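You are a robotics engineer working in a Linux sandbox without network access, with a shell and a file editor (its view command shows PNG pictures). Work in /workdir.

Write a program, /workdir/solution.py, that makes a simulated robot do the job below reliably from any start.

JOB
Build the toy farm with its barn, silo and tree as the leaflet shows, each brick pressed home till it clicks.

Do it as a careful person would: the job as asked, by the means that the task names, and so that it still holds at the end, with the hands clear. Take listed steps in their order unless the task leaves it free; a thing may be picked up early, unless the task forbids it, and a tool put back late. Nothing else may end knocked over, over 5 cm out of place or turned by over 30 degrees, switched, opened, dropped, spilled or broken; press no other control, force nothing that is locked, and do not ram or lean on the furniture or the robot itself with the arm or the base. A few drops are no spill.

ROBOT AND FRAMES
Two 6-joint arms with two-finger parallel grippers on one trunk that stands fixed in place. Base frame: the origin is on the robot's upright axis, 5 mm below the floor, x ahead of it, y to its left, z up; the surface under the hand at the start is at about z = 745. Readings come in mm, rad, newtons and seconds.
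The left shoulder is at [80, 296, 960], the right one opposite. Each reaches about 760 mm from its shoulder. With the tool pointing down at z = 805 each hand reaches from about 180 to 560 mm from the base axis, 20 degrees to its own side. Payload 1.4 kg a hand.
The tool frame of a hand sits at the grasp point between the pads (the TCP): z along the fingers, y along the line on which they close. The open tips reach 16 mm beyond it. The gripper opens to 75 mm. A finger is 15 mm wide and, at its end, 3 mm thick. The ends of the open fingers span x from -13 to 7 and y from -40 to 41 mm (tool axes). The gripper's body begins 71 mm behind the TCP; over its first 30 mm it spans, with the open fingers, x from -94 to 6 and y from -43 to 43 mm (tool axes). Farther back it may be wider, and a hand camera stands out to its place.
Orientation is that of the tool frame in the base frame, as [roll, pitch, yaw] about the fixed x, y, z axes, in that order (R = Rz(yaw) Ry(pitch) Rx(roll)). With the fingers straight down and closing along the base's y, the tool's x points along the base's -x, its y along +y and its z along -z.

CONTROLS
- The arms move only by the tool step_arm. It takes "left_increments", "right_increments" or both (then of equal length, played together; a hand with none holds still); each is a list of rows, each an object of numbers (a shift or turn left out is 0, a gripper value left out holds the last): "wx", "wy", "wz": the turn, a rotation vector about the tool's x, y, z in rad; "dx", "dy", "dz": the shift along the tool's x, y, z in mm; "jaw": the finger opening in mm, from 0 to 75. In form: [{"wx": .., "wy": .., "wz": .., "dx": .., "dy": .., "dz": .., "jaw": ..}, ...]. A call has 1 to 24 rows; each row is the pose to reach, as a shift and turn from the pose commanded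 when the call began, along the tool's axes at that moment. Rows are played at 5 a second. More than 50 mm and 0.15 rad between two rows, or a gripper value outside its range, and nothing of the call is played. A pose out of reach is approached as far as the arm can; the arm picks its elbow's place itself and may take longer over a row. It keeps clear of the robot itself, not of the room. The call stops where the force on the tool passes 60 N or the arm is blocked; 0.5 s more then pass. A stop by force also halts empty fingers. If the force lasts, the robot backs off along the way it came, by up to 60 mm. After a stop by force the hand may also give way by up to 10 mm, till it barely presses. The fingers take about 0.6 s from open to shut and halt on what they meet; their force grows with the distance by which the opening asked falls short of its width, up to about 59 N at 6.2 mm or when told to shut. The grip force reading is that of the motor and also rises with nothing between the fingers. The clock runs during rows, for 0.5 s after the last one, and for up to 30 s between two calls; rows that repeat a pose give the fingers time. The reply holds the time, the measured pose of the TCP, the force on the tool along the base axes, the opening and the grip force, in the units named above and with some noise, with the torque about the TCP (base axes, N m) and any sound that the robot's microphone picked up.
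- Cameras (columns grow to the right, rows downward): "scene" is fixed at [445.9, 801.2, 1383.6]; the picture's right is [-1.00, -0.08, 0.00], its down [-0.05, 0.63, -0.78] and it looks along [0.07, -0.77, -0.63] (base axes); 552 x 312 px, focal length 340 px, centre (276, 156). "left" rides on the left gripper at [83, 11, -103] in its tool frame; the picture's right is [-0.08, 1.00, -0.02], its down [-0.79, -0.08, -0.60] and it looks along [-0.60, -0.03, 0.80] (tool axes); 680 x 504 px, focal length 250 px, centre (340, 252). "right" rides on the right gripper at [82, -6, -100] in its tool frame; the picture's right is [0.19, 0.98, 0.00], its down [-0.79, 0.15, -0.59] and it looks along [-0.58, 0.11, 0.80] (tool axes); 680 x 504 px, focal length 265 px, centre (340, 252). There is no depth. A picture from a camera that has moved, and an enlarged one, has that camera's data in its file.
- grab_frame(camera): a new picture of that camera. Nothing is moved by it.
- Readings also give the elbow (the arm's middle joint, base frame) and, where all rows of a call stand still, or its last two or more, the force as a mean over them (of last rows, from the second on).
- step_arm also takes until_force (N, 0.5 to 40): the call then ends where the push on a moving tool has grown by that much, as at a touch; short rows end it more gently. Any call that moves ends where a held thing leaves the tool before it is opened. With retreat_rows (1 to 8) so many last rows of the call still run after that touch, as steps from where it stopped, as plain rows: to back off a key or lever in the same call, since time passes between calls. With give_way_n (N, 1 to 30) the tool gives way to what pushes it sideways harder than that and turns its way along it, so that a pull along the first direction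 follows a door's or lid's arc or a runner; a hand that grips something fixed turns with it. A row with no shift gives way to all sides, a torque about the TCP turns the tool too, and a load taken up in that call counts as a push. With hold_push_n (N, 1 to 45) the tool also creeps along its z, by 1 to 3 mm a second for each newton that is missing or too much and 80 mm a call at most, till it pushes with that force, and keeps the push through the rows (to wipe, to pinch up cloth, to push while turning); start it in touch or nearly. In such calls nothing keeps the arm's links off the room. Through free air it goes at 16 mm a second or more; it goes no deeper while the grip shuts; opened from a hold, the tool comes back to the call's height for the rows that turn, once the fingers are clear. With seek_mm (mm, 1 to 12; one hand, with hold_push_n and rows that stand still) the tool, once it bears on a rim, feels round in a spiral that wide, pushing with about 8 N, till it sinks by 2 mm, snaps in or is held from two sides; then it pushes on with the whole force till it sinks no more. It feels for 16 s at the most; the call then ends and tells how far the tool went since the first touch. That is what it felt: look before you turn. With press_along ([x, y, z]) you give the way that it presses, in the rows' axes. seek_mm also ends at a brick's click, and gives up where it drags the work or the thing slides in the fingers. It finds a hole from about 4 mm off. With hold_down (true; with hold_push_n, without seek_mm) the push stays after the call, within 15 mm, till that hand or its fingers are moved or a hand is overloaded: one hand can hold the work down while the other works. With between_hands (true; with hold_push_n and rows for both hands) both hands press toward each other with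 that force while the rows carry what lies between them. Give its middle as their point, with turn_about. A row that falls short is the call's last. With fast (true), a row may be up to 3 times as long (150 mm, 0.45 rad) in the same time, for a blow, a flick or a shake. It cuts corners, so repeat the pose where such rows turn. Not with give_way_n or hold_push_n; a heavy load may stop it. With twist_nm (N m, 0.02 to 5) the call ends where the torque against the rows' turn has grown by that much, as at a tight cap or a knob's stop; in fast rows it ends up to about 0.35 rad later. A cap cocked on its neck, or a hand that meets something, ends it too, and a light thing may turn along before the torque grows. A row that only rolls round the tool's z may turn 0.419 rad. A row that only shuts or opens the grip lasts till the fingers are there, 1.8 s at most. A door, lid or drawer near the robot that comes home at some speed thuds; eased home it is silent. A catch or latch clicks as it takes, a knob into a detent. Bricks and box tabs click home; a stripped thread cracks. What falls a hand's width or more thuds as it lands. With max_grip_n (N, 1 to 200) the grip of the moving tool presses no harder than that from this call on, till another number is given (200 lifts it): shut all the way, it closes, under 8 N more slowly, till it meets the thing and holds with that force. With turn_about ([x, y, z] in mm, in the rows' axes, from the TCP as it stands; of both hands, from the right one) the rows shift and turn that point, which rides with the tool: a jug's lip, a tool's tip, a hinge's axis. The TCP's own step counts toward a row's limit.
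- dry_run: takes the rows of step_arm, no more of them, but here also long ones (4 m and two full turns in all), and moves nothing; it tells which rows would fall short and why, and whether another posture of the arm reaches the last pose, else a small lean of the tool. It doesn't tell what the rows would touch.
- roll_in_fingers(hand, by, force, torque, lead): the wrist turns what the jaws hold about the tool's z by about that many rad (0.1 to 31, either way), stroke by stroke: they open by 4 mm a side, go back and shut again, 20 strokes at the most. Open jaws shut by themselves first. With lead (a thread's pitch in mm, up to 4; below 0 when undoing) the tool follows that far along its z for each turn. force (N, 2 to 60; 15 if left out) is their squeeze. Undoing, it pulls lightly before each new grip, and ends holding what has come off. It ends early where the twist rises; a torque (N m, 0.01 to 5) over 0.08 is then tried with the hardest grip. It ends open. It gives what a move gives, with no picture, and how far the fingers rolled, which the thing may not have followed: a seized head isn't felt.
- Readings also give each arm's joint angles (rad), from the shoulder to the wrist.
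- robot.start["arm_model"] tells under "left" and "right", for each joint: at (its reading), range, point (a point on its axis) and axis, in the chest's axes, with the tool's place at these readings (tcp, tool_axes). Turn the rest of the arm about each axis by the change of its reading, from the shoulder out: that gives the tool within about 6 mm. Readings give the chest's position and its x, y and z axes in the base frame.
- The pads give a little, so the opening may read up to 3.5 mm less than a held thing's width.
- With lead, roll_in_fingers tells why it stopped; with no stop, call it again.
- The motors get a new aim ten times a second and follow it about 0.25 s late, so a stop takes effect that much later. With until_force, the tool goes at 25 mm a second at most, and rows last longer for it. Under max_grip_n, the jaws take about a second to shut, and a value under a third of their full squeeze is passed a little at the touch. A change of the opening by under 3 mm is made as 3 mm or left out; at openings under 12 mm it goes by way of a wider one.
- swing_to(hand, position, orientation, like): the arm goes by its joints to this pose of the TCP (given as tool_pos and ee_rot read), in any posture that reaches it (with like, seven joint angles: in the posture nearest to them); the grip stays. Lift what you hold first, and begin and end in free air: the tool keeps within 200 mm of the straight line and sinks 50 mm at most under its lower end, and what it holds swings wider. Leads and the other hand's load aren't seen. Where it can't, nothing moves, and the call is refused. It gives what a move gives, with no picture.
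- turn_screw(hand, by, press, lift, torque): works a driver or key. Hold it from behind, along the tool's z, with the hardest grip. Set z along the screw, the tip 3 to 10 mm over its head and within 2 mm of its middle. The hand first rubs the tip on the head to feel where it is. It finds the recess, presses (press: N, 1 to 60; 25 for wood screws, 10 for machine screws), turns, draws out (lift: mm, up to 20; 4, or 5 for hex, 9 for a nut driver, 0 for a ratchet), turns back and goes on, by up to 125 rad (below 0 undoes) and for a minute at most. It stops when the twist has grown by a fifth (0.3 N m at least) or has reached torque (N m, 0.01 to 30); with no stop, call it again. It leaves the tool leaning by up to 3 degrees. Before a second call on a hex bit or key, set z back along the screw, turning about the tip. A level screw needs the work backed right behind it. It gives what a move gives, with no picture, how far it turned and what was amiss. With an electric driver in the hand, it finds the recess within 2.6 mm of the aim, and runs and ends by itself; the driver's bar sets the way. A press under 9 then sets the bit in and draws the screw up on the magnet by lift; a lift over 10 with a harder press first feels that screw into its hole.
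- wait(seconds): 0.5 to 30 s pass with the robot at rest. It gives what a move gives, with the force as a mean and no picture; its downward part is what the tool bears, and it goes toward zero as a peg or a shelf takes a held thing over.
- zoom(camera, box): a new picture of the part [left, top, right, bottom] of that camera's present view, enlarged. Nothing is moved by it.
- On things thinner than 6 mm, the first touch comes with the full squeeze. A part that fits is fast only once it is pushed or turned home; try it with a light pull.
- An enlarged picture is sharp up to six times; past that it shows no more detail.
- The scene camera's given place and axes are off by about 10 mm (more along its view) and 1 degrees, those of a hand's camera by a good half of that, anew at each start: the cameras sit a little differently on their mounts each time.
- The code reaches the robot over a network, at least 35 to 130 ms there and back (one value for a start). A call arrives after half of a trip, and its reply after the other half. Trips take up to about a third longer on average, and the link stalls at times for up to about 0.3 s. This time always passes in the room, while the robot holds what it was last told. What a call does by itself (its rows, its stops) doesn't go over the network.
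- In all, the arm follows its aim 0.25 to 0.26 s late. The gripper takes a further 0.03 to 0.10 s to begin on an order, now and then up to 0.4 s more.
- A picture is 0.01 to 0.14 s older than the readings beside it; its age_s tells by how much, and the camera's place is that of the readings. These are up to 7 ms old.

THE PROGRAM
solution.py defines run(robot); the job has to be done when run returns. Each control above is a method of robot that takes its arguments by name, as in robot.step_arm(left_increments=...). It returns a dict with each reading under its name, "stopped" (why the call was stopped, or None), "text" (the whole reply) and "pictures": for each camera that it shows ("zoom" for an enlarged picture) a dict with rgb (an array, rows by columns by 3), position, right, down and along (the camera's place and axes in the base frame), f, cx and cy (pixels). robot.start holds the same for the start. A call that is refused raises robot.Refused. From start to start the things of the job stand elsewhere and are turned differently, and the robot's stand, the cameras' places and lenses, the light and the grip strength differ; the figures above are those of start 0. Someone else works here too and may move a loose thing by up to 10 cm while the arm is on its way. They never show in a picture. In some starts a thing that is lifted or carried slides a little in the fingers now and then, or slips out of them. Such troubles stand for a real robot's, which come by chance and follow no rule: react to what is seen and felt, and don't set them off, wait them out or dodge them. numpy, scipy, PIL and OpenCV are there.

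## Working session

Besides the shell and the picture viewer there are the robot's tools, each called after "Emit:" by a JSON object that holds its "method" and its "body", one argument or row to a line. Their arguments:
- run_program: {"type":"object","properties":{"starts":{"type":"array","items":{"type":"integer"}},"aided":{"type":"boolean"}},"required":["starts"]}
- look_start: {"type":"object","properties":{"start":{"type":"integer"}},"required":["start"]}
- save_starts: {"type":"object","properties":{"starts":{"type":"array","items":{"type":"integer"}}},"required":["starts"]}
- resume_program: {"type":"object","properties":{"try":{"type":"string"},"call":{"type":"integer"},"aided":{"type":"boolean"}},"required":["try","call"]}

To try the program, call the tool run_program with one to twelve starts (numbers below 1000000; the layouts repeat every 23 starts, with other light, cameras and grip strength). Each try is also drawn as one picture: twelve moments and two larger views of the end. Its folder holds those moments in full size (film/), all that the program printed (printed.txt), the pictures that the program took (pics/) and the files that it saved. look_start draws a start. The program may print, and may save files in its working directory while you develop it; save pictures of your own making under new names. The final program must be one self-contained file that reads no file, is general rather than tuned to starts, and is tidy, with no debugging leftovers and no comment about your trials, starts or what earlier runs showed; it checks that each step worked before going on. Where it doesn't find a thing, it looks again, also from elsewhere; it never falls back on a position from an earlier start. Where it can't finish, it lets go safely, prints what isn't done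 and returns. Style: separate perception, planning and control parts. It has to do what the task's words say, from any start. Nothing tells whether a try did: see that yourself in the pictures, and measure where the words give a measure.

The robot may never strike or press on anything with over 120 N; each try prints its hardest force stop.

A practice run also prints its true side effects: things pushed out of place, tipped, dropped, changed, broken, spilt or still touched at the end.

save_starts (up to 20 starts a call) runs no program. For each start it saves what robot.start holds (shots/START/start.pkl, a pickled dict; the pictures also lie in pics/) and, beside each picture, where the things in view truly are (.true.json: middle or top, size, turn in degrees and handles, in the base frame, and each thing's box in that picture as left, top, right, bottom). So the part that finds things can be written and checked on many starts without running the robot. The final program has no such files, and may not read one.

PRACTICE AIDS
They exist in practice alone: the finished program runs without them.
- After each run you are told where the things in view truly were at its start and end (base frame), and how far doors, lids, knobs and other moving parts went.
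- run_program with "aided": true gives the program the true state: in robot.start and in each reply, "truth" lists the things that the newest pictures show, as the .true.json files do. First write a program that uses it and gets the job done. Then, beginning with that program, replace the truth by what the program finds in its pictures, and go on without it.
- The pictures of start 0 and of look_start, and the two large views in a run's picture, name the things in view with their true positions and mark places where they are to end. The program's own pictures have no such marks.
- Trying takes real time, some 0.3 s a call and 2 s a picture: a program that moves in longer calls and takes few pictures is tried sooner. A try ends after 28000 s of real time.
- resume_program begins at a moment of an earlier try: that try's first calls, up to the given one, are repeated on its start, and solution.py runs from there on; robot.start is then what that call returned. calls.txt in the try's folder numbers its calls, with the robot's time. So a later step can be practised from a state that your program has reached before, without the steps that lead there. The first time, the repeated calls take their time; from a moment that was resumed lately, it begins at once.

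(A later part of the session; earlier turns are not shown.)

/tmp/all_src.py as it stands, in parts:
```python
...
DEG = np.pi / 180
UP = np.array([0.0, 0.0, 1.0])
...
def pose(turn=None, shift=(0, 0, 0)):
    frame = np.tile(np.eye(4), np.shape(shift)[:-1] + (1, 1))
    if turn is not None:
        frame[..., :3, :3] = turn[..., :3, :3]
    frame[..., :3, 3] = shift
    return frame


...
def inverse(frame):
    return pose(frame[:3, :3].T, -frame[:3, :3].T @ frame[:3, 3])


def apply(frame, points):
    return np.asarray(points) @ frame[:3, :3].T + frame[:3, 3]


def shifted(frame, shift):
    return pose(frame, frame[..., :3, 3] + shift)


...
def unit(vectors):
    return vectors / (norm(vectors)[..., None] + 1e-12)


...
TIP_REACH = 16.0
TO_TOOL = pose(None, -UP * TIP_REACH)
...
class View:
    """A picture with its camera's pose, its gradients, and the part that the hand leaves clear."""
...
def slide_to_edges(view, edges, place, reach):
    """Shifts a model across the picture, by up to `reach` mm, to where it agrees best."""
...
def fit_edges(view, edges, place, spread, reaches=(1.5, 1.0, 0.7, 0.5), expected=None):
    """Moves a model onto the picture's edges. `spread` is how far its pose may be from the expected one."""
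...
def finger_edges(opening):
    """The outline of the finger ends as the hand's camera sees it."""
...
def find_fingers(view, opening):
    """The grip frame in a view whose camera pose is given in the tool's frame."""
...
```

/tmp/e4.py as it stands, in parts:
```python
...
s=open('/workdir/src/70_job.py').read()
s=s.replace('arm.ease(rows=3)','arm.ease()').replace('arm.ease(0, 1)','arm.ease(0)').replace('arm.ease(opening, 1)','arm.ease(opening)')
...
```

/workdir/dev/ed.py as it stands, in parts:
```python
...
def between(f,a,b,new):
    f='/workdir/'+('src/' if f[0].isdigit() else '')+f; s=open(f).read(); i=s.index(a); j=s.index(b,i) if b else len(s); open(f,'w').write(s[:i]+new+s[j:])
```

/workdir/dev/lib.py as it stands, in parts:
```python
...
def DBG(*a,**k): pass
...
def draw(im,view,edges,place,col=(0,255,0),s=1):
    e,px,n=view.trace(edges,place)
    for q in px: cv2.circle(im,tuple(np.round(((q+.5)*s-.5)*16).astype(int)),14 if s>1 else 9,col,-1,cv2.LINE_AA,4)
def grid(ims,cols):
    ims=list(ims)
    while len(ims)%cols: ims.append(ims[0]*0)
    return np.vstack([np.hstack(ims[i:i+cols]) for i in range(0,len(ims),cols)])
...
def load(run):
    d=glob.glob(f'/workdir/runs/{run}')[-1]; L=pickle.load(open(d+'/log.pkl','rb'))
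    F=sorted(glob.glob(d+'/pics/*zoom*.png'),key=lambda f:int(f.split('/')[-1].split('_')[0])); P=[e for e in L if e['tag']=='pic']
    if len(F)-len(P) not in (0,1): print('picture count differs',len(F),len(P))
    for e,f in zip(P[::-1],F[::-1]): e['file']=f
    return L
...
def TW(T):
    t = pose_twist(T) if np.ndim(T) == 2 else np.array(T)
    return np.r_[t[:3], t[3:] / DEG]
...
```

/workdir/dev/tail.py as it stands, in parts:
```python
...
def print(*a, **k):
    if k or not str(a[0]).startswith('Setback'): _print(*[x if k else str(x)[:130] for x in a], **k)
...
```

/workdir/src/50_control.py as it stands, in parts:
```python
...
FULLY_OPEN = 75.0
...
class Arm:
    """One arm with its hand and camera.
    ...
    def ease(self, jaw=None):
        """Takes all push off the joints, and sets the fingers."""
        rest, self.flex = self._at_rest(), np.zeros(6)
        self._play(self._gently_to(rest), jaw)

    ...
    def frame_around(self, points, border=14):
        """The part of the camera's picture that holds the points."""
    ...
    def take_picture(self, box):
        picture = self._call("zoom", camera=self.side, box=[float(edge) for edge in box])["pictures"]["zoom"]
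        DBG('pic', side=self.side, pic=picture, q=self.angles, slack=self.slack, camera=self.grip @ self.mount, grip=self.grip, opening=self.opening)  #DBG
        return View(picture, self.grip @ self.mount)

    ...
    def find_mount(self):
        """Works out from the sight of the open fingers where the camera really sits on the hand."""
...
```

```bash
cd /workdir && cat src/70_job.py | head -330
```

```text
# ======================================================================================
# The job: moving about and looking
# ======================================================================================

SURVEY_BOXES = [(155, 0, 525, 274), (0, 0, 370, 274), (310, 0, 680, 274)]
# Spots that the left hand's camera is pointed at, in rounds; the right one takes their mirror images.
SURVEY_SPOTS = [[(300, 250), (460, 300), (650, 250)], [(620, 450), (420, 520), (260, 480), (200, 330)], [(320, 40), (600, 40)]]
BASE_SPOTS = [(460, 0), (600, 0), (460, 200), (460, -200), (330, 0)]


def disc(point, radius):
    return point + radius * direction(np.arange(8) * np.pi / 4)


class Scout:
    """Takes the hands from place to place, one at a time, and keeps the scene up to date with their cameras."""

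    def __init__(self, arms, scene):
        self.arms, self.scene, self.parked = arms, scene, set()

    def park(self, arm):
        if arm not in self.parked:
            side = np.sign(arm.linkage.foot[1])
            rest = hand_pose([290, side * 460, self.scene.table + 170], side * 0.6)
            arm.follow(route(self.scene, arm, rest, FULLY_OPEN), FULLY_OPEN)
            self.parked.add(arm)

    def go(self, arm, grip, opening=None):
        """Takes a hand to a grip frame, once the other arm is out of the way."""
        for other in self.arms:
            if other is not arm:
                self.park(other)
        self.parked.discard(arm)
        arm.follow(route(self.scene, arm, grip, max(arm.opening, opening or 0)), opening)

    def go_to_see(self, arm, point, height, turn=0.0, tilt=10 * DEG):
        grip = vantage(self.scene, arm, np.array([*point[:2], self.scene.table]), height, turn, tilt)
        if grip is not None:
            self.go(arm, grip, None if arm.load else FULLY_OPEN)
        return grip is not None

    def nearest_arm(self, point):
        """The arm to look at a point with: the one that holds a piece, or else the nearer one."""
        return min(self.arms, key=lambda arm: (not arm.load, norm(point - arm.linkage.foot)))

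    def find_base(self, arm):
        scene = self.scene
        spots = [] if scene.base is None else [scene.base[:2, 3]]
        for turn, spot in itertools.product((0, 0.8), spots + BASE_SPOTS):
            if self.go_to_see(arm, spot, 270, turn) and any(scene.sight_base(arm, arm.look(box=box)) for box in SURVEY_BOXES):
                return
        raise Setback("the base plate was not found")

    def view_base(self, arm, height, turn=0.0, tilt=10 * DEG):
        """A close view in which the whole farm was found, or None."""
        scene = self.scene
        if self.go_to_see(arm, scene.base[:3, 3], height, turn, tilt):
            view = arm.look(apply(scene.base, list(itertools.product(*zip(scene.farm.low, scene.farm.high)))))
            if scene.sight_base(arm, view):
                return view
        return None

    def calibrate(self):
        """Learns the arms' errors from views of the base plate, and over again if it was moved meanwhile."""
        for arm in self.arms:
            spot = arm.linkage.foot * [0, 0.5, 0] + [430, 0, 0]
            if not any(self.go_to_see(arm, spot, 270, turn) and arm.find_mount() for turn in (0, 0.6, -0.6)):
                print(f"The {arm.side} camera does not show the fingers clearly; going by its given place.")
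        for _ in range(3):
            self.scene.surveyor.start_afresh()
            for arm in self.arms[::-1]:
                self.find_base(arm)
                for height, turn, tilt in ((190, -60, 0), (200, 0, 30), (190, 60, 10), (180, 0, 0)):
                    if not self.view_base(arm, height, turn * DEG, tilt * DEG):
                        self.find_base(arm)
            if self.view_base(self.arms[1], 200) and not self.scene.surveyor.surprised:
                return
            SHOW('CALIBRATE AGAIN')  #DBG

    def examine(self, arm, view, for_strays):
        """Notes the pieces in a view, and looks closer at each patch that has the colour of one that is still missing."""
        scene = self.scene
        scene.sight_pieces(view)
        for kind in filter(scene.tones.get, scene.missing() * for_strays):
            for point in scene.leads(view, kind):
                if kind in scene.missing():
                    SHOW('  lead', kind, point)  #DBG
                    scene.sight_stray(arm.look(disc(point, 25 + 1.5 * SHAPES[kind].radius)), kind, point)

    def survey(self, turn=0.0, height=290, for_strays=False):
        """Looks over the table until no piece is missing."""
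        for number, spots in enumerate(SURVEY_SPOTS):
            for arm, (x, y) in itertools.product(self.arms[::1 if number % 2 else -1], spots):
                spot = x, y * np.sign(arm.linkage.foot[1])
                if self.scene.missing() and self.go_to_see(arm, spot, height, turn, 5 * DEG):
                    for box in SURVEY_BOXES:
                        self.examine(arm, arm.look(box=box), for_strays)

    def inspect(self, point, radius=100, turn=0.0, for_strays=False):
        arm = self.nearest_arm(point)
        if self.go_to_see(arm, point, 90 + radius, turn) or self.go_to_see(arm, point, 290, turn):
            view = arm.look(disc(point, radius))
            if norm(point[:2] - self.scene.base[:2, 3]) < radius:
                self.scene.sight_base(arm, view)
            self.examine(arm, view, for_strays)

    def take_stock(self, wanted):
        """Makes the known pieces agree with what the design still needs, as far as looking can."""
        scene = self.scene
        if not len(scene.ground):
            self.survey()
            scene.mark_ground()
        for kind in SHAPES:
            for piece in scene.stock(kind)[0]:
                if scene.stock(kind)[1] > 0 and piece in scene.pieces and not piece.confirmed:
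                    SHOW('SURPLUS', piece.kind, piece.middle)  #DBG
                    self.inspect(piece.middle)
            for piece in scene.stock(kind)[0]:
                piece.confirmed = scene.stock(kind)[1] > 0
        spots, scene.lost_at = scene.lost_at, []
        for (radius, turn), spot in itertools.product(((150, 0), (110, 1.2), (110, -1.2)), spots):
            if scene.missing():
                SHOW('SEARCH', scene.missing(), spot)  #DBG
                self.inspect(spot, radius, turn, for_strays=True)
        for turn, height in ((0, 290), (0.9, 250), (-0.9, 250)):
            if looks(wanted) in scene.missing():
                self.survey(turn, height, for_strays=True)
        if looks(wanted) in scene.missing():
            raise Defeat(f"a {wanted} is missing")


# ======================================================================================
# The job: handling the pieces
# ======================================================================================

PRESS_FORCES = (12, 18, 24, 30, 38, 46)
TIPS = np.zeros(3)
# Heights above its seat at which a piece is seen to be home, and to ride on the studs' rims.
HOME, ON_RIMS = 1.2, 3.3


def studs_entered(shape, off):
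    """Whether a piece that rests at this pose in its seat's frame has the studs in it."""
    height = off[2, 3] + 0.8 * max(norm(off[:2, 3]) - 0.45, 0)
    if lean_of(off) > 3 * DEG:
        height += lean_of(off) * shape.radius + 0.6
    return height < STUD_HEIGHT - 0.3


class Handler:
    """The things that a hand does with a piece or with the base plate. Each raises a Setback if it fails."""

    def __init__(self, scene, scout, ear):
        self.scene, self.scout, self.ear = scene, scout, ear
        self.press_again = False

    @property
    def all_home(self):
        return not self.press_again and not self.ear.open_joints

    def approach(self, arm, piece, grasp):
        """Goes to above a piece and makes sure that it still lies as planned, with room for the fingers."""
        scene, planned, opening = self.scene, piece.place, grasp.opening()
        self.scout.go(arm, raised(planned @ grasp.grip, grasp.hover), opening)
        view = arm.look(disc(piece.middle, piece.shape.radius + 45))
        scene.sight_pieces(view)
        if piece in scene.pieces:
            scene.sight_piece(arm, view, piece)
        gap = pose_gap(planned, piece.place)
        turn = wrap(gap[5], piece.shape.period)
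        piece.place = piece.place @ flat_pose(0, 0, 0, turn - gap[5])
        SHOW('  approach', piece in scene.pieces, gap[:3], turn / DEG)  #DBG
        if piece not in scene.pieces or norm(gap[:2]) > 10 or abs(turn) > 8 * DEG:
            raise Setback(f"the {piece.kind} is not where it was")
        if hand_clearance(scene, arm, [piece.place @ grasp.grip], opening, ignore=[piece]) < -2:
            raise Setback(f"there is no room to take the {piece.kind}")

    def pick(self, arm, piece, grasp):
        shape = piece.shape
        SHOW('PICK', piece.kind, arm.side, piece.middle, 'tilt', grasp.tilt / DEG, 'width', grasp.width)  #DBG
        self.approach(arm, piece, grasp)
        arm.settle(raised(piece.place @ grasp.grip, 22), grasp.room / 4.5, 5, 3)
        arm.move(raised(piece.place @ grasp.grip, 1.5 if shape.height > PLATE_HEIGHT else 3))
        if not self.scene.sight_piece(arm, arm.look(apply(piece.place, shape.outline)), piece):
            raise Setback(f"the {piece.kind} is not between the fingers")
        arm.settle(piece.place @ grasp.grip, 1.8, 1.5 if shape.height > PLATE_HEIGHT else 0.8)
        arm.ease(0)
        SHOW('  gripped', arm.opening, TW(inverse(arm.grip) @ piece.place @ grasp.grip))  #DBG
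        if not grasp.fits(arm.opening):
            self.scene.forget(piece)
            self.let_go(arm, grasp.opening())
            raise Setback(f"the fingers did not close squarely on the {piece.kind}")
        self.scene.pieces.remove(piece)
        arm.load = Load(piece, grasp, between_pads(shape, inverse(arm.grip) @ piece.place))
        arm.move(raised(arm.grip, 15))

    def check_load(self, arm, also=np.empty((0, 3))):
        """A view of the held piece and of some other points, or None if the piece is not seen to sit well in the fingers."""
        piece = arm.load.piece
        if arm.empty:
            raise Setback(f"the {piece.kind} has slipped out of the fingers")
        view = arm.take_picture(arm.frame_around(np.vstack([apply(arm.carried, piece.shape.outline), also])))
        return view if arm.load.grasp.fits(arm.opening) and self.scene.sight_load(arm, view) else None

    def let_go(self, arm, opening):
        arm.ease()
        arm.ease(opening)
        arm.load = None

    def put_down(self, arm, place):
        """Sets the held piece on the table. Unless it is known to stand there, it has to be looked for again."""
        scene, load, piece = self.scene, arm.load, arm.load.piece
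        SHOW('PUT', load.piece.kind, place[:3, 3], 'lean', lean_of(place) / DEG)  #DBG
        self.scout.go(arm, raised(place @ inverse(load.in_hand), 15 + piece.stray * piece.shape.radius / 2))
        sure = self.check_load(arm)
        grip = place @ inverse(load.in_hand)
        if hand_clearance(scene, arm, [grip], load.grasp.width) < 0:
            sure, grip = False, raised(place @ load.grasp.grip, 2)
        arm.push([raised(grip, height) for height in (14, 8, 3, 0, -1, -1)], [0, 0, 0, 1, 2, 2], load.in_hand[:3, 3])
        SHOW('  put z', arm.carried[2, 3] - place[2, 3], 'lean', lean_of(arm.carried) / DEG, bool(sure))  #DBG
        if sure and arm.carried[2, 3] > place[2, 3] + 5:
            raise Setback(f"something lies where the {piece.kind} was to go")
        piece.place = flat_pose(*arm.carried[:2, 3], scene.table, yaw_of(arm.carried))
        self.let_go(arm, load.grasp.opening() if sure else FULLY_OPEN)
        scene.pieces.append(piece)
        if piece.stray or not sure:
            scene.forget(piece)
        arm.move(raised(arm.grip, 30))

    def drag(self, piece, arm, first, last):
        """Draws a piece across the table under the shut fingers."""
        SHOW('DRAG', piece.kind, arm.side, piece.middle, last[:3, 3] - first[:3, 3], first[:3, 2], 'tip', first[:3, 3] - piece.middle)  #DBG
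        arm.set_fingers(0)
        self.scout.go(arm, raised(first, DRAG_HOVER))
        arm.push([raised(first, height) for height in (14, 7, 2, -2, -3)], [0, 0, 0, 2, 3], TIPS)
        SHOW('  drag contact', TW(pose_gap(first, arm.grip)), arm.force)  #DBG
        shift = last[:3, 3] - first[:3, 3]
        grips = shifted(raised(first, -3), np.linspace(0, shift, int(norm(shift) / 10) + 2))
        arm.push(grips, [3] * len(grips), TIPS)
        SHOW('  drag end', TW(pose_gap(last, arm.grip)), arm.force)  #DBG
        self.scene.lost_at.append(piece.middle)
        piece.place = shifted(piece.place, (arm.grip[:3, 3] - first[:3, 3]) * [1, 1, 0])
        arm.ease()
        arm.move(raised(arm.grip, DRAG_HOVER))
        if piece.stray:
            self.scene.surveyor.plate_may_have_moved()
            self.scout.find_base(arm)
        self.scout.inspect(piece.middle)

    def shift_base(self, arm, grip, shift):
        """Slides the base plate over the table, holding it by its studs."""
        scene = self.scene
        planned = scene.base
        SHOW('SHIFT BASE', arm.side, shift, TW(grip))  #DBG
        self.scout.go(arm, raised(planned @ grip, 20), STUD_GRIP + 4)
        if not scene.sight_base(arm, arm.look(disc((planned @ grip)[:3, 3], 70))) or not about_same(planned, scene.base):
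            raise BaseMoved()
        arm.settle(raised(scene.base @ grip, 6), 1.0, 1.5)
        arm.push([scene.base @ grip] * 2, [1, 2], TIPS)
        SHOW('  base contact', TW(pose_gap(scene.base @ grip, arm.grip)))  #DBG
        arm.set_fingers(0)
        start = arm.grip
        grips = shifted(start, np.linspace(0, shift, int(norm(shift) / 10) + 2))
        try:
            arm.push([*grips, grips[-1]], [1] * (len(grips) + 1), TIPS)
        finally:
            SHOW('  base end', arm.opening, TW(pose_gap(grips[-1], arm.grip)))  #DBG
            self.let_go(arm, STUD_GRIP + 4)
            scene.surveyor.plate_may_have_moved((arm.grip - start)[:3, 3] * [1, 1, 0])
            scene.base = scene.surveyor.base
        arm.move(raised(arm.grip, HOVER))
        self.scout.find_base(arm)
        SHOW('  base left', TW(pose_gap(scene.base, shifted(planned, shift))))  #DBG

    def sight_seat(self, arm, seat, learn=False):
        """Looks at the held piece and the plate together, and gives the piece's pose in its seat's frame."""
        scene = self.scene
        before = scene.base
        view = self.check_load(arm, disc(apply(before, seat[:3, 3] * [0.75, 0.75, 0]), 58))
        if not view:
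            raise Setback(f"the {arm.load.piece.kind} has slipped in the fingers")
        if not scene.sight_base(arm, view, learn, before) or not about_same(before, scene.base):
            raise BaseMoved()
        return inverse(scene.base @ seat) @ arm.carried

    def grip_over(self, arm, seat, height, aside=0.0):
        return self.scene.base @ shifted(seat, UP * height + aside) @ inverse(arm.load.in_hand)

    def set_on_studs(self, arm, seat, aside, nudge):
        """Lines the piece up just over its studs, lowers it, and gives its pose in its seat's frame."""
        scene, load = self.scene, arm.load
        arm.settle(self.grip_over(arm, seat, 7.5, 1.5 * aside), 2.0, 1.8)
        for within in (0.3, 0.4, 0.5, 0.6):
            off = self.sight_seat(arm, seat)
            SHOW('  aligned', np.round(TW(off), 2).tolist())  #DBG
            gap, foot = off[2, 3] - STUD_HEIGHT, load.in_hand[:3, 3]
            if studs_entered(load.piece.shape, raised(off, 0.3)):
                break
            if lean_of(off) > 2.5 * DEG or gap > 9:
                arm.settle(self.grip_over(arm, seat, 8, 2.5 * aside), 1.5, 1.8)
                continue
            if gap < 1:
                arm.hop(2.5 - gap)
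                gap = 2.5
            leeway = aside * max(0.0, gap * arm.slant(foot) @ scene.base[:3, :3] @ aside)
            if arm.line_up(self.grip_over(arm, seat, STUD_HEIGHT, leeway + nudge), foot, load.piece.shape.radius, within):
                break
        load.on_studs, self.ear.clicked = True, False
        self.ear.count(1)
        scene.surveyor.plate_may_have_moved()
        arm.land(self.grip_over(arm, seat, STUD_HEIGHT, nudge), foot, 7)
        off = self.sight_seat(arm, seat)
        SHOW('  touch', load.piece.kind, np.round(TW(off), 2).tolist(), arm.force)  #DBG
        return off

    def press_held(self, arm, seat, height, insist):
        """Presses the piece down harder and harder, keeping it square. Tells whether it has gone past the studs' rims."""
        for force in PRESS_FORCES:
            if height < HOME and (self.ear.clicked or force > 30):
                break
            square = pose(self.grip_over(arm, seat, 0), arm.grip[:3, 3])
            arm.push([square] * 2, [force - 2, force], arm.load.in_hand[:3, 3])
            if self.ear.clicked or force >= 30:
                height = self.sight_seat(arm, seat)[2, 3]
                SHOW('  press' if self.ear.clicked else '  pressed so far', force, np.round(TW(inverse(self.scene.base @ seat) @ arm.carried), 2).tolist(), arm.force)  #DBG
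                if force >= 30 and height > ON_RIMS and not insist:
                    return False
        self.press_again = height > HOME
        return True
```

```bash
cd /workdir && cat runs/043_start211/printed.txt | head -30; head -20 runs/043_start211/calls.txt; cat runs/043_start211/pics/007_zoom.json; ls runs/043_start211/pics | head -20; cat runs/043_start211/pics/000_left.json
```

```text
The left camera does not show the fingers clearly; going by its given place.
Setback: the red brick has slipped in the fingers.
Setback: the base plate is not where it was.
Setback: the base plate is not where it was.
Setback: the base plate is not where it was.
Setback: the base plate is not where it was.
Setback: the yellow brick is not where it was.
Setback: the yellow brick is not where it was.
Setback: the yellow brick is not where it was.
Setback: the yellow brick is not where it was.
Setback: the yellow brick is not where it was.
Setback: the yellow brick is not where it was.
Setback: the fingers did not close squarely on the yellow brick.
Setback: the yellow brick is not where it was.
Setback: the yellow brick is not where it was.
Setback: the yellow brick is not where it was.
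Setback: the yellow brick is not where it was.
Setback: the yellow brick is not where it was.
Setback: the yellow brick is not where it was.
Setback: the yellow brick is not where it was.
Setback: the yellow brick is not where it was.
Setback: the fingers did not close squarely on the yellow brick.
Setback: the yellow brick is not where it was.
Setback: the yellow brick is not where it was.
Setback: the fingers did not close squarely on the yellow brick.
Setback: the yellow brick has slipped in the fingers.
Setback: the yellow brick has slipped in the fingers.
Setback: the fingers did not close squarely on the yellow brick.
Giving up: the fingers did not close squarely on the yellow brick.
Not done: yellow brick of step 2, red brick of step 2, red brick of step 3, red brick of step 3, white plate of step 4, grey slope of step 5, red brick of step 5, grey slope of step 5, grey slope of step 6, grey slope of step 6, white tile of step 7, blue round of step 8, white round of step 8, blue round of step 9, white round of step 9, grey round of step 9, brown round of step 10, green beam of step 10, green brick of step 10.
1 0.8 s swing_to
2 1.5 s swing_to
3 5.3 s step_arm
4 7.3 s step_arm
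5 8.0 s step_arm
6 8.1 s zoom
7 10.6 s step_arm
8 11.3 s step_arm
9 11.4 s zoom
10 14.9 s step_arm
11 15.6 s step_arm
12 15.7 s zoom
13 19.9 s step_arm
14 23.1 s step_arm
15 23.9 s step_arm
16 23.9 s zoom
17 26.8 s step_arm
18 26.8 s zoom
19 31.1 s step_arm
20 31.1 s zoom
{"position": [311.7, 202.3, 1013.6], "right": [0.4976, 0.862, 0.096], "down": [0.5157, -0.3831, 0.7663], "along": [0.6974, -0.3318, -0.6352], "f": 567.2, "cx": 375.7, "cy": 311.5, "age_s": 0.039}000_left.json
000_left.png
000_right.json
000_right.png
000_scene.json
000_scene.png
007_zoom.json
007_zoom.png
011_zoom.json
011_zoom.png
015_zoom.json
015_zoom.png
020_zoom.json
020_zoom.png
022_zoom.json
022_zoom.png
025_zoom.json
025_zoom.png
027_zoom.json
027_zoom.png
{"position": [297.1, 260.5, 1054.9], "right": [0.1573, 0.9839, 0.0845], "down": [0.7401, -0.174, 0.6496], "along": [0.6538, -0.0396, -0.7557], "f": 259.1, "cx": 340.0, "cy": 252.0, "age_s": 0.04}
```

```bash
cd /workdir/dev && cat > m1.py <<'EOF'
from lib import *
class FR:
    def __init__(s,st): s.start=st
st=pickle.load(open('/workdir/shots/211/start.pkl','rb'))
arm=Arm(FR(st),'left',None)
print(TW(inverse(TO_TOOL)@arm.mount))
ims=[]
for n in ('007','011','015'):
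    f=f'/workdir/runs/043_start211/pics/{n}_zoom'
    p=json.load(open(f+'.json')); bgr=cv2.imread(f+'.png'); p['rgb']=bgr[...,::-1]
    v=View(p,inverse(TO_TOOL)@arm.mount)
    edges, nominal = finger_edges(75), pose(None, UP * TIP_REACH)
    sight = unit(nominal[:3, 3] - v.eye)
    for d in range(-18,19,3):
        pl,m=slide_to_edges(v, edges, shifted(nominal, sight * d), 16)
        pl2,m2=slide_to_edges(v, edges, shifted(nominal, sight * d), 30)
        print(d,TW(pl)[:3],round(m,2),TW(pl2)[:3],round(m2,2))
    fit=find_fingers(v,75)
    print(fit.outline,TW(fit.place))
    draw(bgr,v,edges,nominal,(0,0,255)); draw(bgr,v,edges,fit.place)
    ims.append(bgr)
cv2.imwrite('/workdir/view/a.png',grid(ims,2))
EOF
python m1.py
```

```text
[  76.18   13.95 -103.94  -33.6   -31.99   95.98]
-18 [15.77  3.58  6.3 ] 0.48 [15.77  3.58  6.3 ] 0.48
-15 [14.99  3.89  9.57] 0.39 [14.99  3.89  9.57] 0.39
-12 [13.2   4.77 12.  ] 0.3 [13.2   4.77 12.  ] 0.3
-9 [12.66  5.54 15.5 ] 0.31 [12.66  5.54 15.5 ] 0.31
-6 [11.29  5.71 18.25] 0.36 [11.29  5.71 18.25] 0.36
-3 [ 9.8   6.66 20.93] 0.32 [ 9.8   6.66 20.93] 0.32
0 [ 4.39  7.13 20.21] 0.25 [ 4.39  7.13 20.21] 0.25
3 [-1.45  8.32 19.17] 0.27 [-1.45  8.32 19.17] 0.27
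6 [ 5.51  8.35 29.09] 0.32 [ 5.51  8.35 29.09] 0.32
9 [ 5.03  8.72 32.62] 0.33 [ 5.03  8.72 32.62] 0.33
12 [-1.4   9.77 31.05] 0.3 [-1.4   9.77 31.05] 0.3
15 [-6.87 10.63 30.3 ] 0.3 [-6.87 10.63 30.3 ] 0.3
18 [-8.3  11.2  33.02] 0.3 [-8.3  11.2  33.02] 0.3
0.5061989 [15.2   3.53  6.01 -0.32  0.1  -0.1 ]
-18 [14.47  2.06  5.1 ] 0.42 [14.47  2.06  5.1 ] 0.42
-15 [13.    0.98  7.68] 0.46 [13.    0.98  7.68] 0.46
-12 [11.53 -0.1  10.26] 0.46 [11.53 -0.1  10.26] 0.46
-9 [10.41 -1.51 13.13] 0.34 [10.41 -1.51 13.13] 0.34
-6 [ 9.23 -2.52 15.98] 0.32 [ 9.23 -2.52 15.98] 0.32
-3 [ 7.76 -3.6  18.56] 0.28 [ 7.76 -3.6  18.56] 0.28
0 [ 6.11 -5.54 20.94] 0.24 [ 6.11 -5.54 20.94] 0.24
3 [-4.63 -6.3  15.54] 0.24 [-4.63 -6.3  15.54] 0.24
6 [-0.71 -6.55 22.83] 0.32 [-0.71 -6.55 22.83] 0.32
9 [-4.85 -8.24 23.08] 0.3 [-4.85 -8.24 23.08] 0.3
12 [-3.36 -8.64 28.26] 0.3 [-3.36 -8.64 28.26] 0.3
15 [ -4.47 -10.05  31.13] 0.25 [ 7.34 -8.97 41.38] 0.27
18 [  1.   -10.35  39.75] 0.27 [  1.   -10.35  39.75] 0.27
0.5006764 [12.85  0.69  7.64 -0.2   0.04 -0.28]
-18 [15.17  3.44  5.78] 0.42 [15.17  3.44  5.78] 0.42
-15 [13.38  4.33  8.21] 0.41 [13.38  4.33  8.21] 0.41
-12 [12.25  4.96 11.19] 0.43 [12.25  4.96 11.19] 0.43
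-9 [10.82  5.53 13.91] 0.4 [10.82  5.53 13.91] 0.4
-6 [ 9.39  6.09 16.63] 0.32 [ 9.39  6.09 16.63] 0.32
-3 [ 9.8   6.66 20.93] 0.36 [ 9.8   6.66 20.93] 0.36
0 [ 9.03  6.97 24.2 ] 0.33 [ 9.03  6.97 24.2 ] 0.33
3 [ 1.41  7.75 21.6 ] 0.26 [ 1.41  7.75 21.6 ] 0.26
6 [ 5.8   8.42 29.35] 0.31 [ 5.8   8.42 29.35] 0.31
9 [ 1.88  9.22 29.93] 0.39 [ 1.88  9.22 29.93] 0.39
12 [-6.03  9.93 27.07] 0.32 [-6.03  9.93 27.07] 0.32
15 [-6.22 10.38 30.85] 0.3 [-6.22 10.38 30.85] 0.3
18 [-5.8  10.95 35.16] 0.39 [-5.8  10.95 35.16] 0.39
0.50590557 [11.96  4.93 11.37  0.22 -0.35  0.1 ]
```

View /workdir/view/a.png

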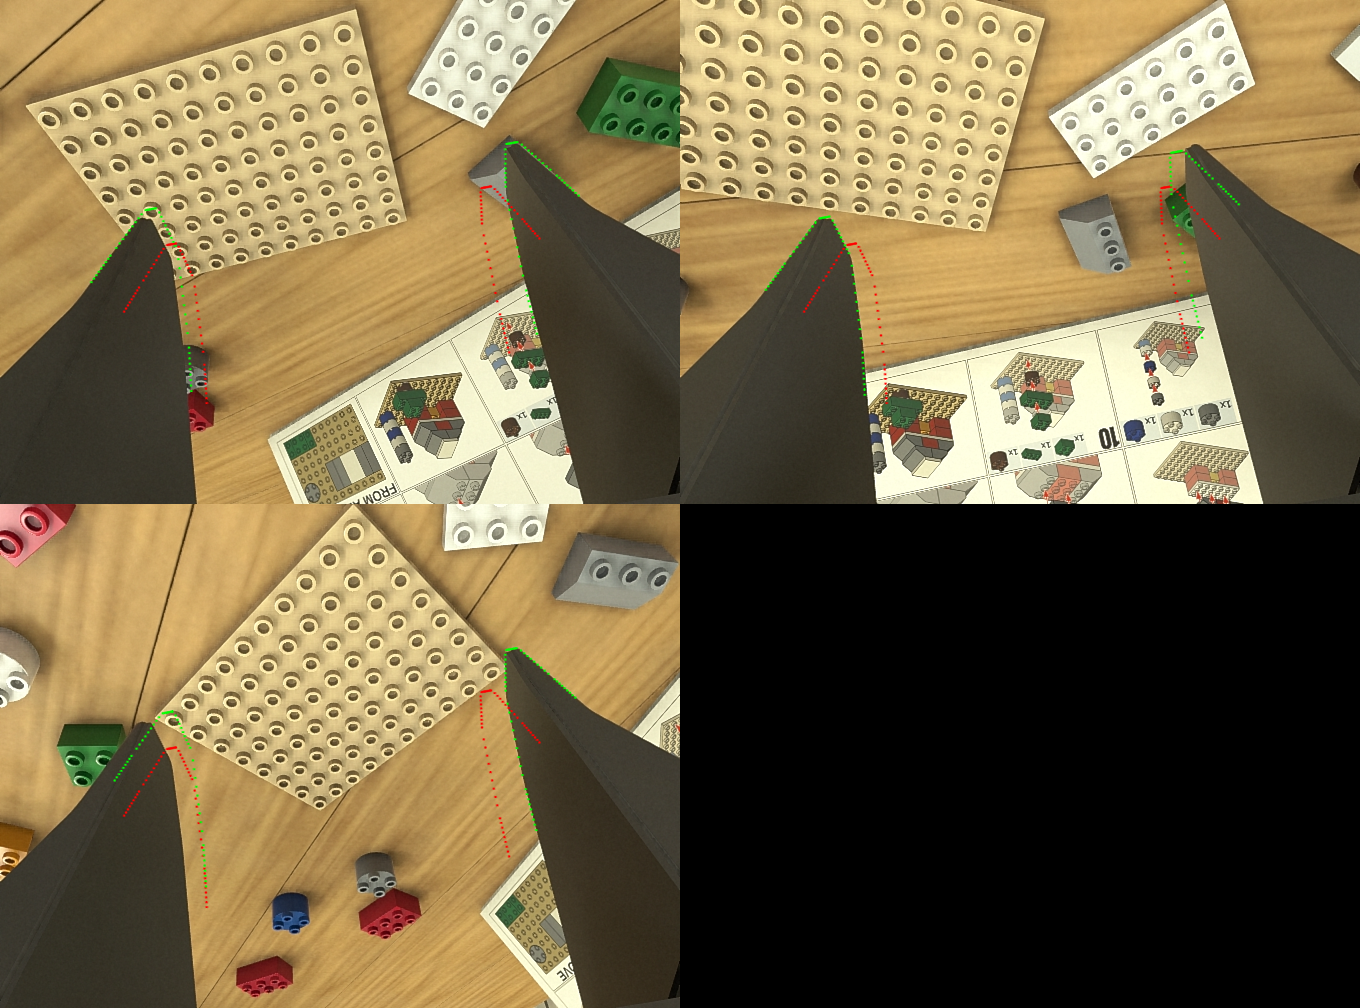

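```bash
cd /workdir/dev && cat > m2.py <<'EOF'
from lib import *
seen={}
for d in sorted(glob.glob('/workdir/runs/*/log.pkl')):
    try: L=pickle.load(open(d,'rb'))
    except Exception as e: continue
    s=d.split('/')[-2].split('start')[-1]
    for e in L:
        if isinstance(e,dict) and e.get('tag')=='mount' and 'place' in e: seen[s,e['side']]=(e['fit'],TW(e['place']))
A=np.array([np.r_[f,t] for f,t in seen.values()]); A[:,3]-=16
print(len(A)); print(A.mean(0),A.std(0)); print(A.min(0),A.max(0))
print(np.sort(A[:,0])[:10])
sight=unit(np.array([-80,0,118.]))
print(np.sort(A[:,1:4]@sight))
al=np.array([-.6,0,.8]); dn=np.array([-.8,0,-.6])
print((A[:,1:4]@al).std(),(A[:,1:4]@dn).std())
class FR:
    def __init__(s,st): s.start=st
st=pickle.load(open('/workdir/shots/211/start.pkl','rb'))
arm=Arm(FR(st),'left',None)
for n in ('007','011','015'):
    f=f'/workdir/runs/043_start211/pics/{n}_zoom'
    p=json.load(open(f+'.json')); bgr=cv2.imread(f+'.png'); p['rgb']=bgr[...,::-1]
    v=View(p,inverse(TO_TOOL)@arm.mount)
    edges, nominal = finger_edges(75), pose(None, UP * TIP_REACH)
    sight = unit(nominal[:3, 3] - v.eye)
    tries=[slide_to_edges(v, edges, shifted(nominal, sight * d), 20) for d in range(-36,37,2)]
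    print(np.array([t[1] for t in tries]))
    start=max(tries,key=lambda r:r[1])[0]
    fit=fit_edges(v, edges, start, [20] * 3 + [0.4 * DEG] * 3, expected=nominal)
    print(fit.outline,TW(fit.place))
EOF
python m2.py
```

```text
136
[ 0.9  -0.38  1.01 -0.84  0.01 -0.05  0.  ] [0.03 5.23 3.53 5.65 0.3  0.2  0.3 ]
[  0.73 -13.07  -6.45 -16.8   -0.75  -0.54  -0.7 ] [ 0.96 10.16 11.25 11.84  0.97  0.41  0.75]
[0.73 0.78 0.81 0.82 0.82 0.84 0.84 0.84 0.85 0.85]
[-18.52 -14.55 -13.98 -13.84 -12.73 -12.22 -11.13 -10.74 -10.6  -10.4  -10.39 -10.06  -9.78  -9.66  -9.    -8.95  -8.84  -8.82  -8.35  -8.32  -8.31  -8.26  -8.21  -7.96  -7.8   -7.28  -7.05  -6.92
  -6.9   -6.79  -6.61  -6.58  -5.87  -5.86  -5.84  -5.6   -5.52  -5.49  -4.62  -4.56  -4.41  -4.26  -4.02  -3.99  -3.8   -3.57  -3.12  -3.11  -3.11  -3.09  -3.05  -2.8   -2.78  -2.51  -2.38  -2.28
  -2.21  -2.12  -2.11  -2.11  -1.6   -1.53  -1.51  -0.95  -0.91  -0.91  -0.24  -0.16  -0.13   0.     0.12   0.22   0.27   0.41   0.43   0.45   0.57   0.83   1.07   1.12   1.32   1.53   1.73   1.79
   1.8    2.15   2.74   2.91   2.95   3.     3.46   3.63   3.77   4.1    4.4    4.49   4.51   4.56   4.69   4.94   5.02   5.03   5.23   5.31   5.65   5.68   5.71   5.83   5.98   6.04   6.33   6.54
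   6.66   6.78   6.87   7.49   7.59   7.6    7.6    7.77   7.89   7.9    7.92   8.11   8.34   8.76   8.85   9.05   9.05  10.01  10.19  10.89  11.67  12.18  13.97  14.47]
6.857218541133039 3.4960212882442048
[0.29 0.29 0.29 0.31 0.41 0.41 0.48 0.54 0.5  0.48 0.45 0.34 0.3  0.31 0.35 0.36 0.36 0.32 0.25 0.25 0.26 0.32 0.34 0.32 0.3  0.29 0.36 0.3  0.33 0.41 0.36 0.31 0.32 0.36 0.39 0.41 0.4 ]
0.8549846 [15.5   2.92  3.01  0.41 -0.26 -0.43]
[0.39 0.41 0.45 0.47 0.51 0.52 0.55 0.61 0.68 0.42 0.43 0.48 0.46 0.37 0.32 0.32 0.28 0.26 0.24 0.25 0.26 0.32 0.29 0.31 0.3  0.26 0.29 0.27 0.24 0.3  0.26 0.29 0.28 0.31 0.28 0.26 0.27]
0.92998207 [15.54  2.89  3.07  0.34 -0.2  -0.54]
[0.25 0.29 0.34 0.42 0.4  0.4  0.49 0.58 0.6  0.42 0.42 0.39 0.43 0.42 0.38 0.32 0.33 0.36 0.33 0.28 0.26 0.31 0.36 0.38 0.32 0.29 0.34 0.39 0.41 0.39 0.36 0.35 0.34 0.32 0.36 0.36 0.32]
0.9117061 [15.55  2.9   3.04  0.34 -0.19 -0.52]
```

```bash
cd /workdir && sed -n 330,620p src/70_job.py
```

```text
    def attach(self, arm, seat):
        """Carries the held piece to its seat, presses it onto the studs and lets go."""
        load = arm.load
        aside, nudge = away_from_neighbours(self.scene, load.step), np.zeros(3)
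        SHOW('PLACE', load.step, arm.side, aside)  #DBG
        load.tries += 1
        self.scout.go(arm, self.grip_over(arm, seat, SEAT_HOVER if norm(aside) else 18, 4 * aside))
        self.sight_seat(arm, seat, learn=True)
        SHOW('  hover', TW(inverse(self.scene.base @ seat) @ arm.carried))  #DBG
        if norm(aside):
            arm.settle(self.grip_over(arm, seat, 26, 4 * aside), 2.5, 3)
            arm.move(self.grip_over(arm, seat, 8, 4 * aside))
        for count in range(5):
            off = self.set_on_studs(arm, seat, aside, nudge)
            likely_in = studs_entered(load.piece.shape, raised(off, -0.12 * count)) or not self.ear.open_joints
            if likely_in and self.press_held(arm, seat, off[2, 3], count > 2):
                return self.leave_on_studs(arm)
            SHOW('  missed')  #DBG
            load.on_studs, nudge = False, 0.6 * nudge - 0.35 * unit(seat[:3, :2] @ off[:2, 3])
            self.ear.count(-1)
            arm.ease()
            arm.hop(2.5)
        raise Setback(f"the {load.step} does not go onto its studs")

    def leave_on_studs(self, arm):
        scene, load = self.scene, arm.load
        before = arm.grip  #DBG
        arm.release(load.grasp.opening(TIGHT_ROOM), load.in_hand[:3, 3])
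        SHOW('  released', TW(pose_gap(before, arm.grip)), arm.opening)  #DBG
        if arm.opening < load.grasp.width + 2:
            arm.set_fingers(load.grasp.opening(TIGHT_ROOM))
        arm.load, scene.last_piece = None, load.piece
        scene.set_built(scene.built + [load.step])
        self.press_again |= load.step in TOP_PIECES
        arm.move(raised(arm.grip, 35))

    def sight_built(self, arm, step):
        """The pose of a piece of the farm in its seat's frame, or None if it is not seen there."""
        scene = self.scene
        view = arm.look(np.vstack([apply(scene.base @ step.seat, step.shape.outline),
                                   disc(apply(scene.base, step.seat[:3, 3] * [0.75, 0.75, 0]), 58)]))
        before = scene.base
        if not scene.sight_base(arm, view, False, before) or not about_same(before, scene.base):
            raise BaseMoved()
        return scene.sight_built(view, step)

    def press_at(self, arm, top, edge):
        """Presses with an edge of the shut fingertips in a grip frame: firmly, and harder while a click is still owed."""
        arm.ease(0)
        arm.settle(raised(top, 5), 1.5, 2)
        self.scene.surveyor.plate_may_have_moved()
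        arm.land(top, edge, 7)
        for force in PRESS_FORCES:
            if force < 30 or self.ear.open_joints:
                arm.push([pose(top, arm.grip[:3, 3])] * 2, [force - 2, force], edge)
                SHOW('  tip press', force, arm.force, TW(pose_gap(top, arm.grip)))  #DBG
        arm.ease()
        arm.move(raised(arm.grip, 24))

    def press_with_fingertips(self, step):
        """Presses a piece of the farm home, with all that lies under it, if its top can be got at.

        A click between two calls goes unheard, so a piece that sits flush and bears the hardest press is home too.
        """
        scene, ear, off = self.scene, self.ear, None
        for point, flush in zip(apply(step.seat, press_points(step.shape)), (0.4, 0.7, 1.0)):
            plan = plan_press(scene, self.scout.arms, point)
            if not plan:
                continue
            arm, grip, edge = plan
            SHOW('TIP PRESS', step, arm.side, point, lean_of(grip) / DEG, 'open', ear.open_joints)  #DBG
            self.scout.go(arm, raised(scene.base @ grip, 24), 40)
            off = self.sight_built(arm, step)
            if step is scene.built[-1] and ear.open_joints and (off is None or norm(off[:2, 3]) > 2.5):
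                scene.unbuild_last(off)
                ear.count(-1)
                self.press_again = False
                raise Setback(f"the {step} is not on its studs")
            off = pose() if off is None else off
            ear.count(off[2, 3] > 1.5 * HOME and not ear.open_joints)
            self.press_at(arm, raised(scene.base @ grip, max(off[2, 3], 0)), edge)
            if off[2, 3] < flush and not ear.clicked:
                ear.note("click")
            if not ear.open_joints or off[2, 3] < flush:
                return
        if off is not None:
            raise Setback(f"the {step} did not click")

    def press_home(self):
        """Presses on the top pieces, the newest first, till all that was loose has clicked."""
        for step in self.scene.built[::-1]:
            self.press_with_fingertips(step)
            if not self.ear.open_joints:
                break
        self.ear.open_joints, self.press_again = 0, False


# ======================================================================================
# The job: what to do next
# ======================================================================================


class Builder:
    """Works through the design, and finds back to a safe state after each setback."""

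    def __init__(self, robot):
        ear = Ear()
        self.arms = [Arm(robot, side, ear) for side in ("left", "right")]
        self.scene = Scene([arm.calibration for arm in self.arms])
        self.scout = Scout(self.arms, self.scene)
        self.handler = Handler(self.scene, self.scout, ear)
        self.site, self.ready, self.approved = None, False, False

    def ferry(self, piece, onward, keep_clear):
        plan = plan_ferry(self.scene, piece, takings(self.scene, self.arms, piece), onward, keep_clear)
        if plan:
            arm, grasp, place = plan
            self.handler.pick(arm, piece, grasp)
            self.handler.put_down(arm, place)
        return bool(plan)

    def drag(self, piece):
        self.scout.inspect(piece.middle, turn=0.7 * piece.stray)
        if piece not in self.scene.pieces:
            raise Setback(f"the {piece.kind} is not where it was")
        plan = plan_drag(self.scene, self.arms, piece)
        if plan:
            self.handler.drag(piece, *plan)
        return bool(plan)

    def bring_nearer(self, pieces, onward, keep_clear):
        """Moves one of the pieces to where it is of more use, or else one that hems them in."""
        pieces = sorted(pieces, key=lambda piece: norm(piece.middle - self.scout.nearest_arm(piece.middle).linkage.foot))
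        if not (any(self.ferry(piece, onward, keep_clear) for piece in pieces) or any(map(self.drag, pieces))
                or any(self.ferry(other, {}, keep_clear) or self.drag(other) for other in neighbours(self.scene, pieces))):
            self.scene.forget(pieces[0])
            raise Setback(f"the {pieces[0].kind} cannot be reached")

    def prepare_site(self):
        """Does the next thing toward a base plate on which the arms reach every seat."""
        scene = self.scene
        shift = plan_base_shift(scene, self.arms)
        plan = norm(shift) and plan_base_grip(scene, self.arms, shift)
        if pieces_in_way(scene, shift):
            self.bring_nearer(pieces_in_way(scene, shift), {}, swept_by_base(scene, shift))
        elif plan:
            self.handler.shift_base(*plan, shift)
        else:
            self.site = scene.base

    def put_aside(self, arm, onward):
        scene, load = self.scene, arm.load
        load.piece.place = arm.carried
        plan = plan_ferry(scene, load.piece, {(arm, load.grasp): 0}, onward, swept_by_base(scene, 0))
        if not plan:
            raise Setback(f"there is no room to put the {load.piece.kind} down")
        self.handler.put_down(arm, plan[2])

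    def deliver(self, arm, step):
        """Attaches the held piece if that can be done, or else puts it down."""
        load = arm.load
        seats = seatings(self.scene, self.arms, step) if load.step is step else {}
        if (arm, load.grasp) in seats and load.tries < 2:
            self.handler.attach(arm, seats[arm, load.grasp][1])
        else:
            self.put_aside(arm, costs_of(seats))

    def advance(self, step):
        """Does the next thing that a step needs."""
        scene = self.scene
        for arm in self.arms:
            if arm.load:
                return self.deliver(arm, step)
        if not self.handler.all_home:
            return self.handler.press_home()
        self.scout.take_stock(step.kind)
        strays = [piece for piece in scene.pieces if piece.stray]
        if strays:
            return self.bring_nearer(strays, {}, swept_by_base(scene, 0))
        if self.site is None or not about_same(self.site, scene.base):
            return self.prepare_site()
        seats = seatings(scene, self.arms, step)
        if not seats:
            self.site = None
            raise Setback(f"no hand can get at the seat of the {step}")
        plan = plan_fetch(scene, self.arms, seats, scene.candidates(step.kind))
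        if not plan:
            return self.bring_nearer(scene.candidates(step.kind), costs_of(seats), swept_by_base(scene, 0))
        piece, arm, grasp, seat = plan
        self.handler.pick(arm, piece, grasp)
        arm.load.step = step
        return self.handler.attach(arm, seat)

    def recover(self, setback):
        """Gets the hands into free air, and looks at what the setback may have changed."""
        scene = self.scene
        for arm in self.arms:
            if arm in self.scout.parked:
                continue
            scene.mishaps.append(arm.calibration.grip(arm.goal))
            if arm.load and arm.load.on_studs:
                self.handler.leave_on_studs(arm)
            arm.ease()
            if arm.load and arm.empty:
                SHOW('DROPPED', arm.load.piece.kind, arm.carried[:3, 3] - UP * scene.table, inverse(scene.base) @ arm.carried[:, 3])  #DBG
                scene.lost_at.append(np.r_[arm.carried[:2, 3], scene.table])
                arm.load = None
            arm.move(raised(arm.grip, HOVER))
            if isinstance(setback, BaseMoved):
                self.scout.find_base(arm)
            elif arm.load:
                self.scout.inspect(np.r_[arm.carried[:2, 3], scene.table])

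    def persist(self, action, done, patience):
        """Repeats an action until something is done, recovering from setbacks on the way."""
        trouble = None
        for _ in range(patience):
            CHECK(self)  #DBG
            try:
                if trouble:
                    self.recover(trouble)
                    trouble = None
                if not done():
                    action()
            except Setback as setback:
                SHOW('SETBACK', setback)  #DBG
                print(f"Setback: {setback}.")
                trouble = setback
            if done() and not trouble:
                return
        raise Defeat(trouble or "there was no headway")

    def review(self):
        """Looks over the finished farm, from other sides too if a top piece is not seen in its place."""
        amiss = [step for step in TOP_PIECES if step.seat[2, 3] > BASE.height]
        for turn in (0, 0.9, -0.9):
            view = self.scout.view_base(self.scout.nearest_arm(self.scene.base[:3, 3]), 270, turn)
            offsets = {step: view and self.scene.sight_built(view, step) for step in amiss}
            amiss = [step for step, off in offsets.items() if off is None or norm(off[:3, 3]) > ON_RIMS]
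            if not amiss:
                self.approved = True
                return
        raise Setback(f"the {amiss[0]} is not seen in its place")

    def begin(self):
        for arm in self.arms:
            arm.relax()
        self.scout.calibrate()
        self.ready = True

    def build(self):
        scene = self.scene
        self.persist(self.begin, lambda: self.ready, 4)
        for step in DESIGN:
            self.persist(lambda: self.advance(step), lambda: step in scene.built and self.handler.all_home, 24)
            scene.mishaps.clear()
        self.persist(self.review, lambda: self.approved, 2)

    def put_loads_aside(self):
        for arm in self.arms:
            self.persist(lambda: self.put_aside(arm, {}), lambda: not arm.load, 5)

    def take_hands_clear(self):
        for arm in self.arms:
            if arm.load:
                self.handler.let_go(arm, FULLY_OPEN)
            self.scout.park(arm)

    def withdraw(self):
        self.persist(self.take_hands_clear, lambda: len(self.scout.parked) == len(self.arms), 4)


def run(robot):
    builder = Builder(robot)
    for stage in (builder.build, builder.put_loads_aside, builder.withdraw):
        try:
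            stage()
        except Defeat as defeat:
            print(f"Giving up: {defeat}.")
    left = ", ".join(map(str, builder.scene.to_build)) or "the last check"
    print("The farm is built." if builder.approved else f"Not done: {left}.")
```

```bash
cd /workdir && for s in 181 200 201 202 203 205 206 207 208 209 210; do echo == $s; cat runs/043_start$s/printed.txt; tail -1 runs/043_start$s/calls.txt; done; ls runs/043_start205; cat dev/ed.py
```

```text
== 181
The farm is built.
862 1065.6 s step_arm
== 200
Setback: the grey slope is not where it was.
Setback: the grey slope is not where it was.
The farm is built.
909 1179.8 s step_arm
== 201
The farm is built.
928 1184.0 s step_arm
== 202
The farm is built.
832 1073.0 s step_arm
== 203
The farm is built.
836 1071.7 s step_arm
== 205
Setback: the white tile is not where it was.
Setback: the left arm did not get there: out of reach.
The farm is built.
843 1090.8 s step_arm
== 206
The farm is built.
1003 1158.2 s step_arm
== 207
Setback: the right arm did not get there: out of reach.
The farm is built.
944 1181.5 s step_arm
== 208
Setback: the red brick is not where it was.
The farm is built.
833 1223.3 s step_arm
== 209
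The farm is built.
770 993.1 s step_arm
== 210
The farm is built.
840 1031.6 s step_arm
calls.txt
film
film.png
pics
printed.txt
solution.py
def sub(f,a,b,n=1):
    f='/workdir/'+('src/' if f[0].isdigit() else '')+f; s=open(f).read(); assert a in s,(f,a); open(f,'w').write(s.replace(a,b) if n==0 else s.replace(a,b,n))
def between(f,a,b,new):
    f='/workdir/'+('src/' if f[0].isdigit() else '')+f; s=open(f).read(); i=s.index(a); j=s.index(b,i) if b else len(s); open(f,'w').write(s[:i]+new+s[j:])
```

```bash
cd /workdir && cp -r src src_bak_043 && cd dev && python - <<'EOF'
from ed import *
between('30_vision.py','def find_fingers(view, opening):',None,'''def find_fingers(view, opening):
    """The fit of the grip frame in a view whose camera pose is given in the tool's frame."""
    edges, nominal = finger_edges(opening), pose(None, UP * TIP_REACH)
    sight = unit(nominal[:3, 3] - view.eye)
    tries = [slide_to_edges(view, edges, shifted(nominal, sight * depth), 20) for depth in range(-36, 37, 2)]
    fits = [fit_edges(view, edges, start, [20] * 3 + [0.4 * DEG] * 3, (2.0, 1.5, 1.0, 0.7, 0.5), nominal)
            for start, _ in sorted(tries, key=lambda result: -result[1])[:6]]
    return max(fits, key=lambda fit: fit.outline)


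''')
between('50_control.py','    def find_mount(self):',None,'''    def find_mount(self):
        """Works out from the sight of the open fingers where the camera really sits on the hand, and tells if it could."""
        self.ease(FULLY_OPEN)
        view = self.take_picture(self.frame_around(apply(self.grip, [[0, -75, -8], [0, 75, -8]])))
        view.camera = inverse(TO_TOOL) @ self.mount
        fit = find_fingers(view, self.opening)
        DBG('mount', side=self.side, fit=fit.outline, place=fit.place, mount=inverse(fit.place) @ view.camera)  #DBG
        if fit.outline < 0.65:
            return False
        self.mount = inverse(fit.place) @ view.camera
        return True


''')
EOF
cat > m3.py <<'EOF'
from lib import *
rng=np.random.default_rng(0)
seen={}
for d in sorted(glob.glob('/workdir/runs/*/log.pkl')):
    run=d.split('/')[-2]
    if int(run[:3])<25: continue
    try: L=load(run)
    except Exception as e: continue
    for i,e in enumerate(L):
        if e.get('tag')=='mount' and 'place' in e and e['fit']>.55: 
            p=[x for x in L[:i] if x['tag']=='pic'][-1]
            seen[run.split('start')[-1],e['side']]=(p,e)
R=[]
for k,(p,e) in seen.items():
    if 'file' not in p: continue
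    for shift in (np.zeros(3),None):
        cam=e['place']@e['mount']
        if shift is None:
            true=pose(None,UP*16)@e['mount']
            off=unit(rng.normal(size=3))*4.2*np.array([3.5,3.5,7])
            cam=pose(cam,true[:3,3]+true[:3,:3]@off)
        v=View(dict(p['pic'],rgb=cv2.imread(p['file'])[...,::-1]),cam)
        t=time.time(); fit=find_fingers(v,p['opening']); t=time.time()-t
        m=inverse(fit.place)@cam
        R.append(np.r_[fit.outline,e['fit'],TW(m@inverse(e['mount'])),t])
        if fit.outline<.75 or np.abs(R[-1][2:5]).max()>.4: print(k,shift is None,R[-1])
R=np.array(R); print(len(R),R.min(0),R.max(0),R.std(0),sep='\n')
EOF
python m3.py; python m1.py | grep -v '^-\?[0-9]* \['
```

```text
204
[ 0.78  0.78 -0.02 -0.   -0.01 -0.01 -0.04 -0.01  0.97]
[0.95 0.95 0.   0.   0.01 0.   0.   0.01 1.75]
[0.03 0.03 0.   0.   0.   0.   0.   0.   0.13]
[  76.18   13.95 -103.94  -33.6   -31.99   95.98]
0.8551631 [15.5   2.92  3.01  0.41 -0.26 -0.43]
0.9299468 [15.54  2.89  3.07  0.34 -0.2  -0.54]
0.9117454 [15.55  2.9   3.04  0.34 -0.19 -0.52]
```

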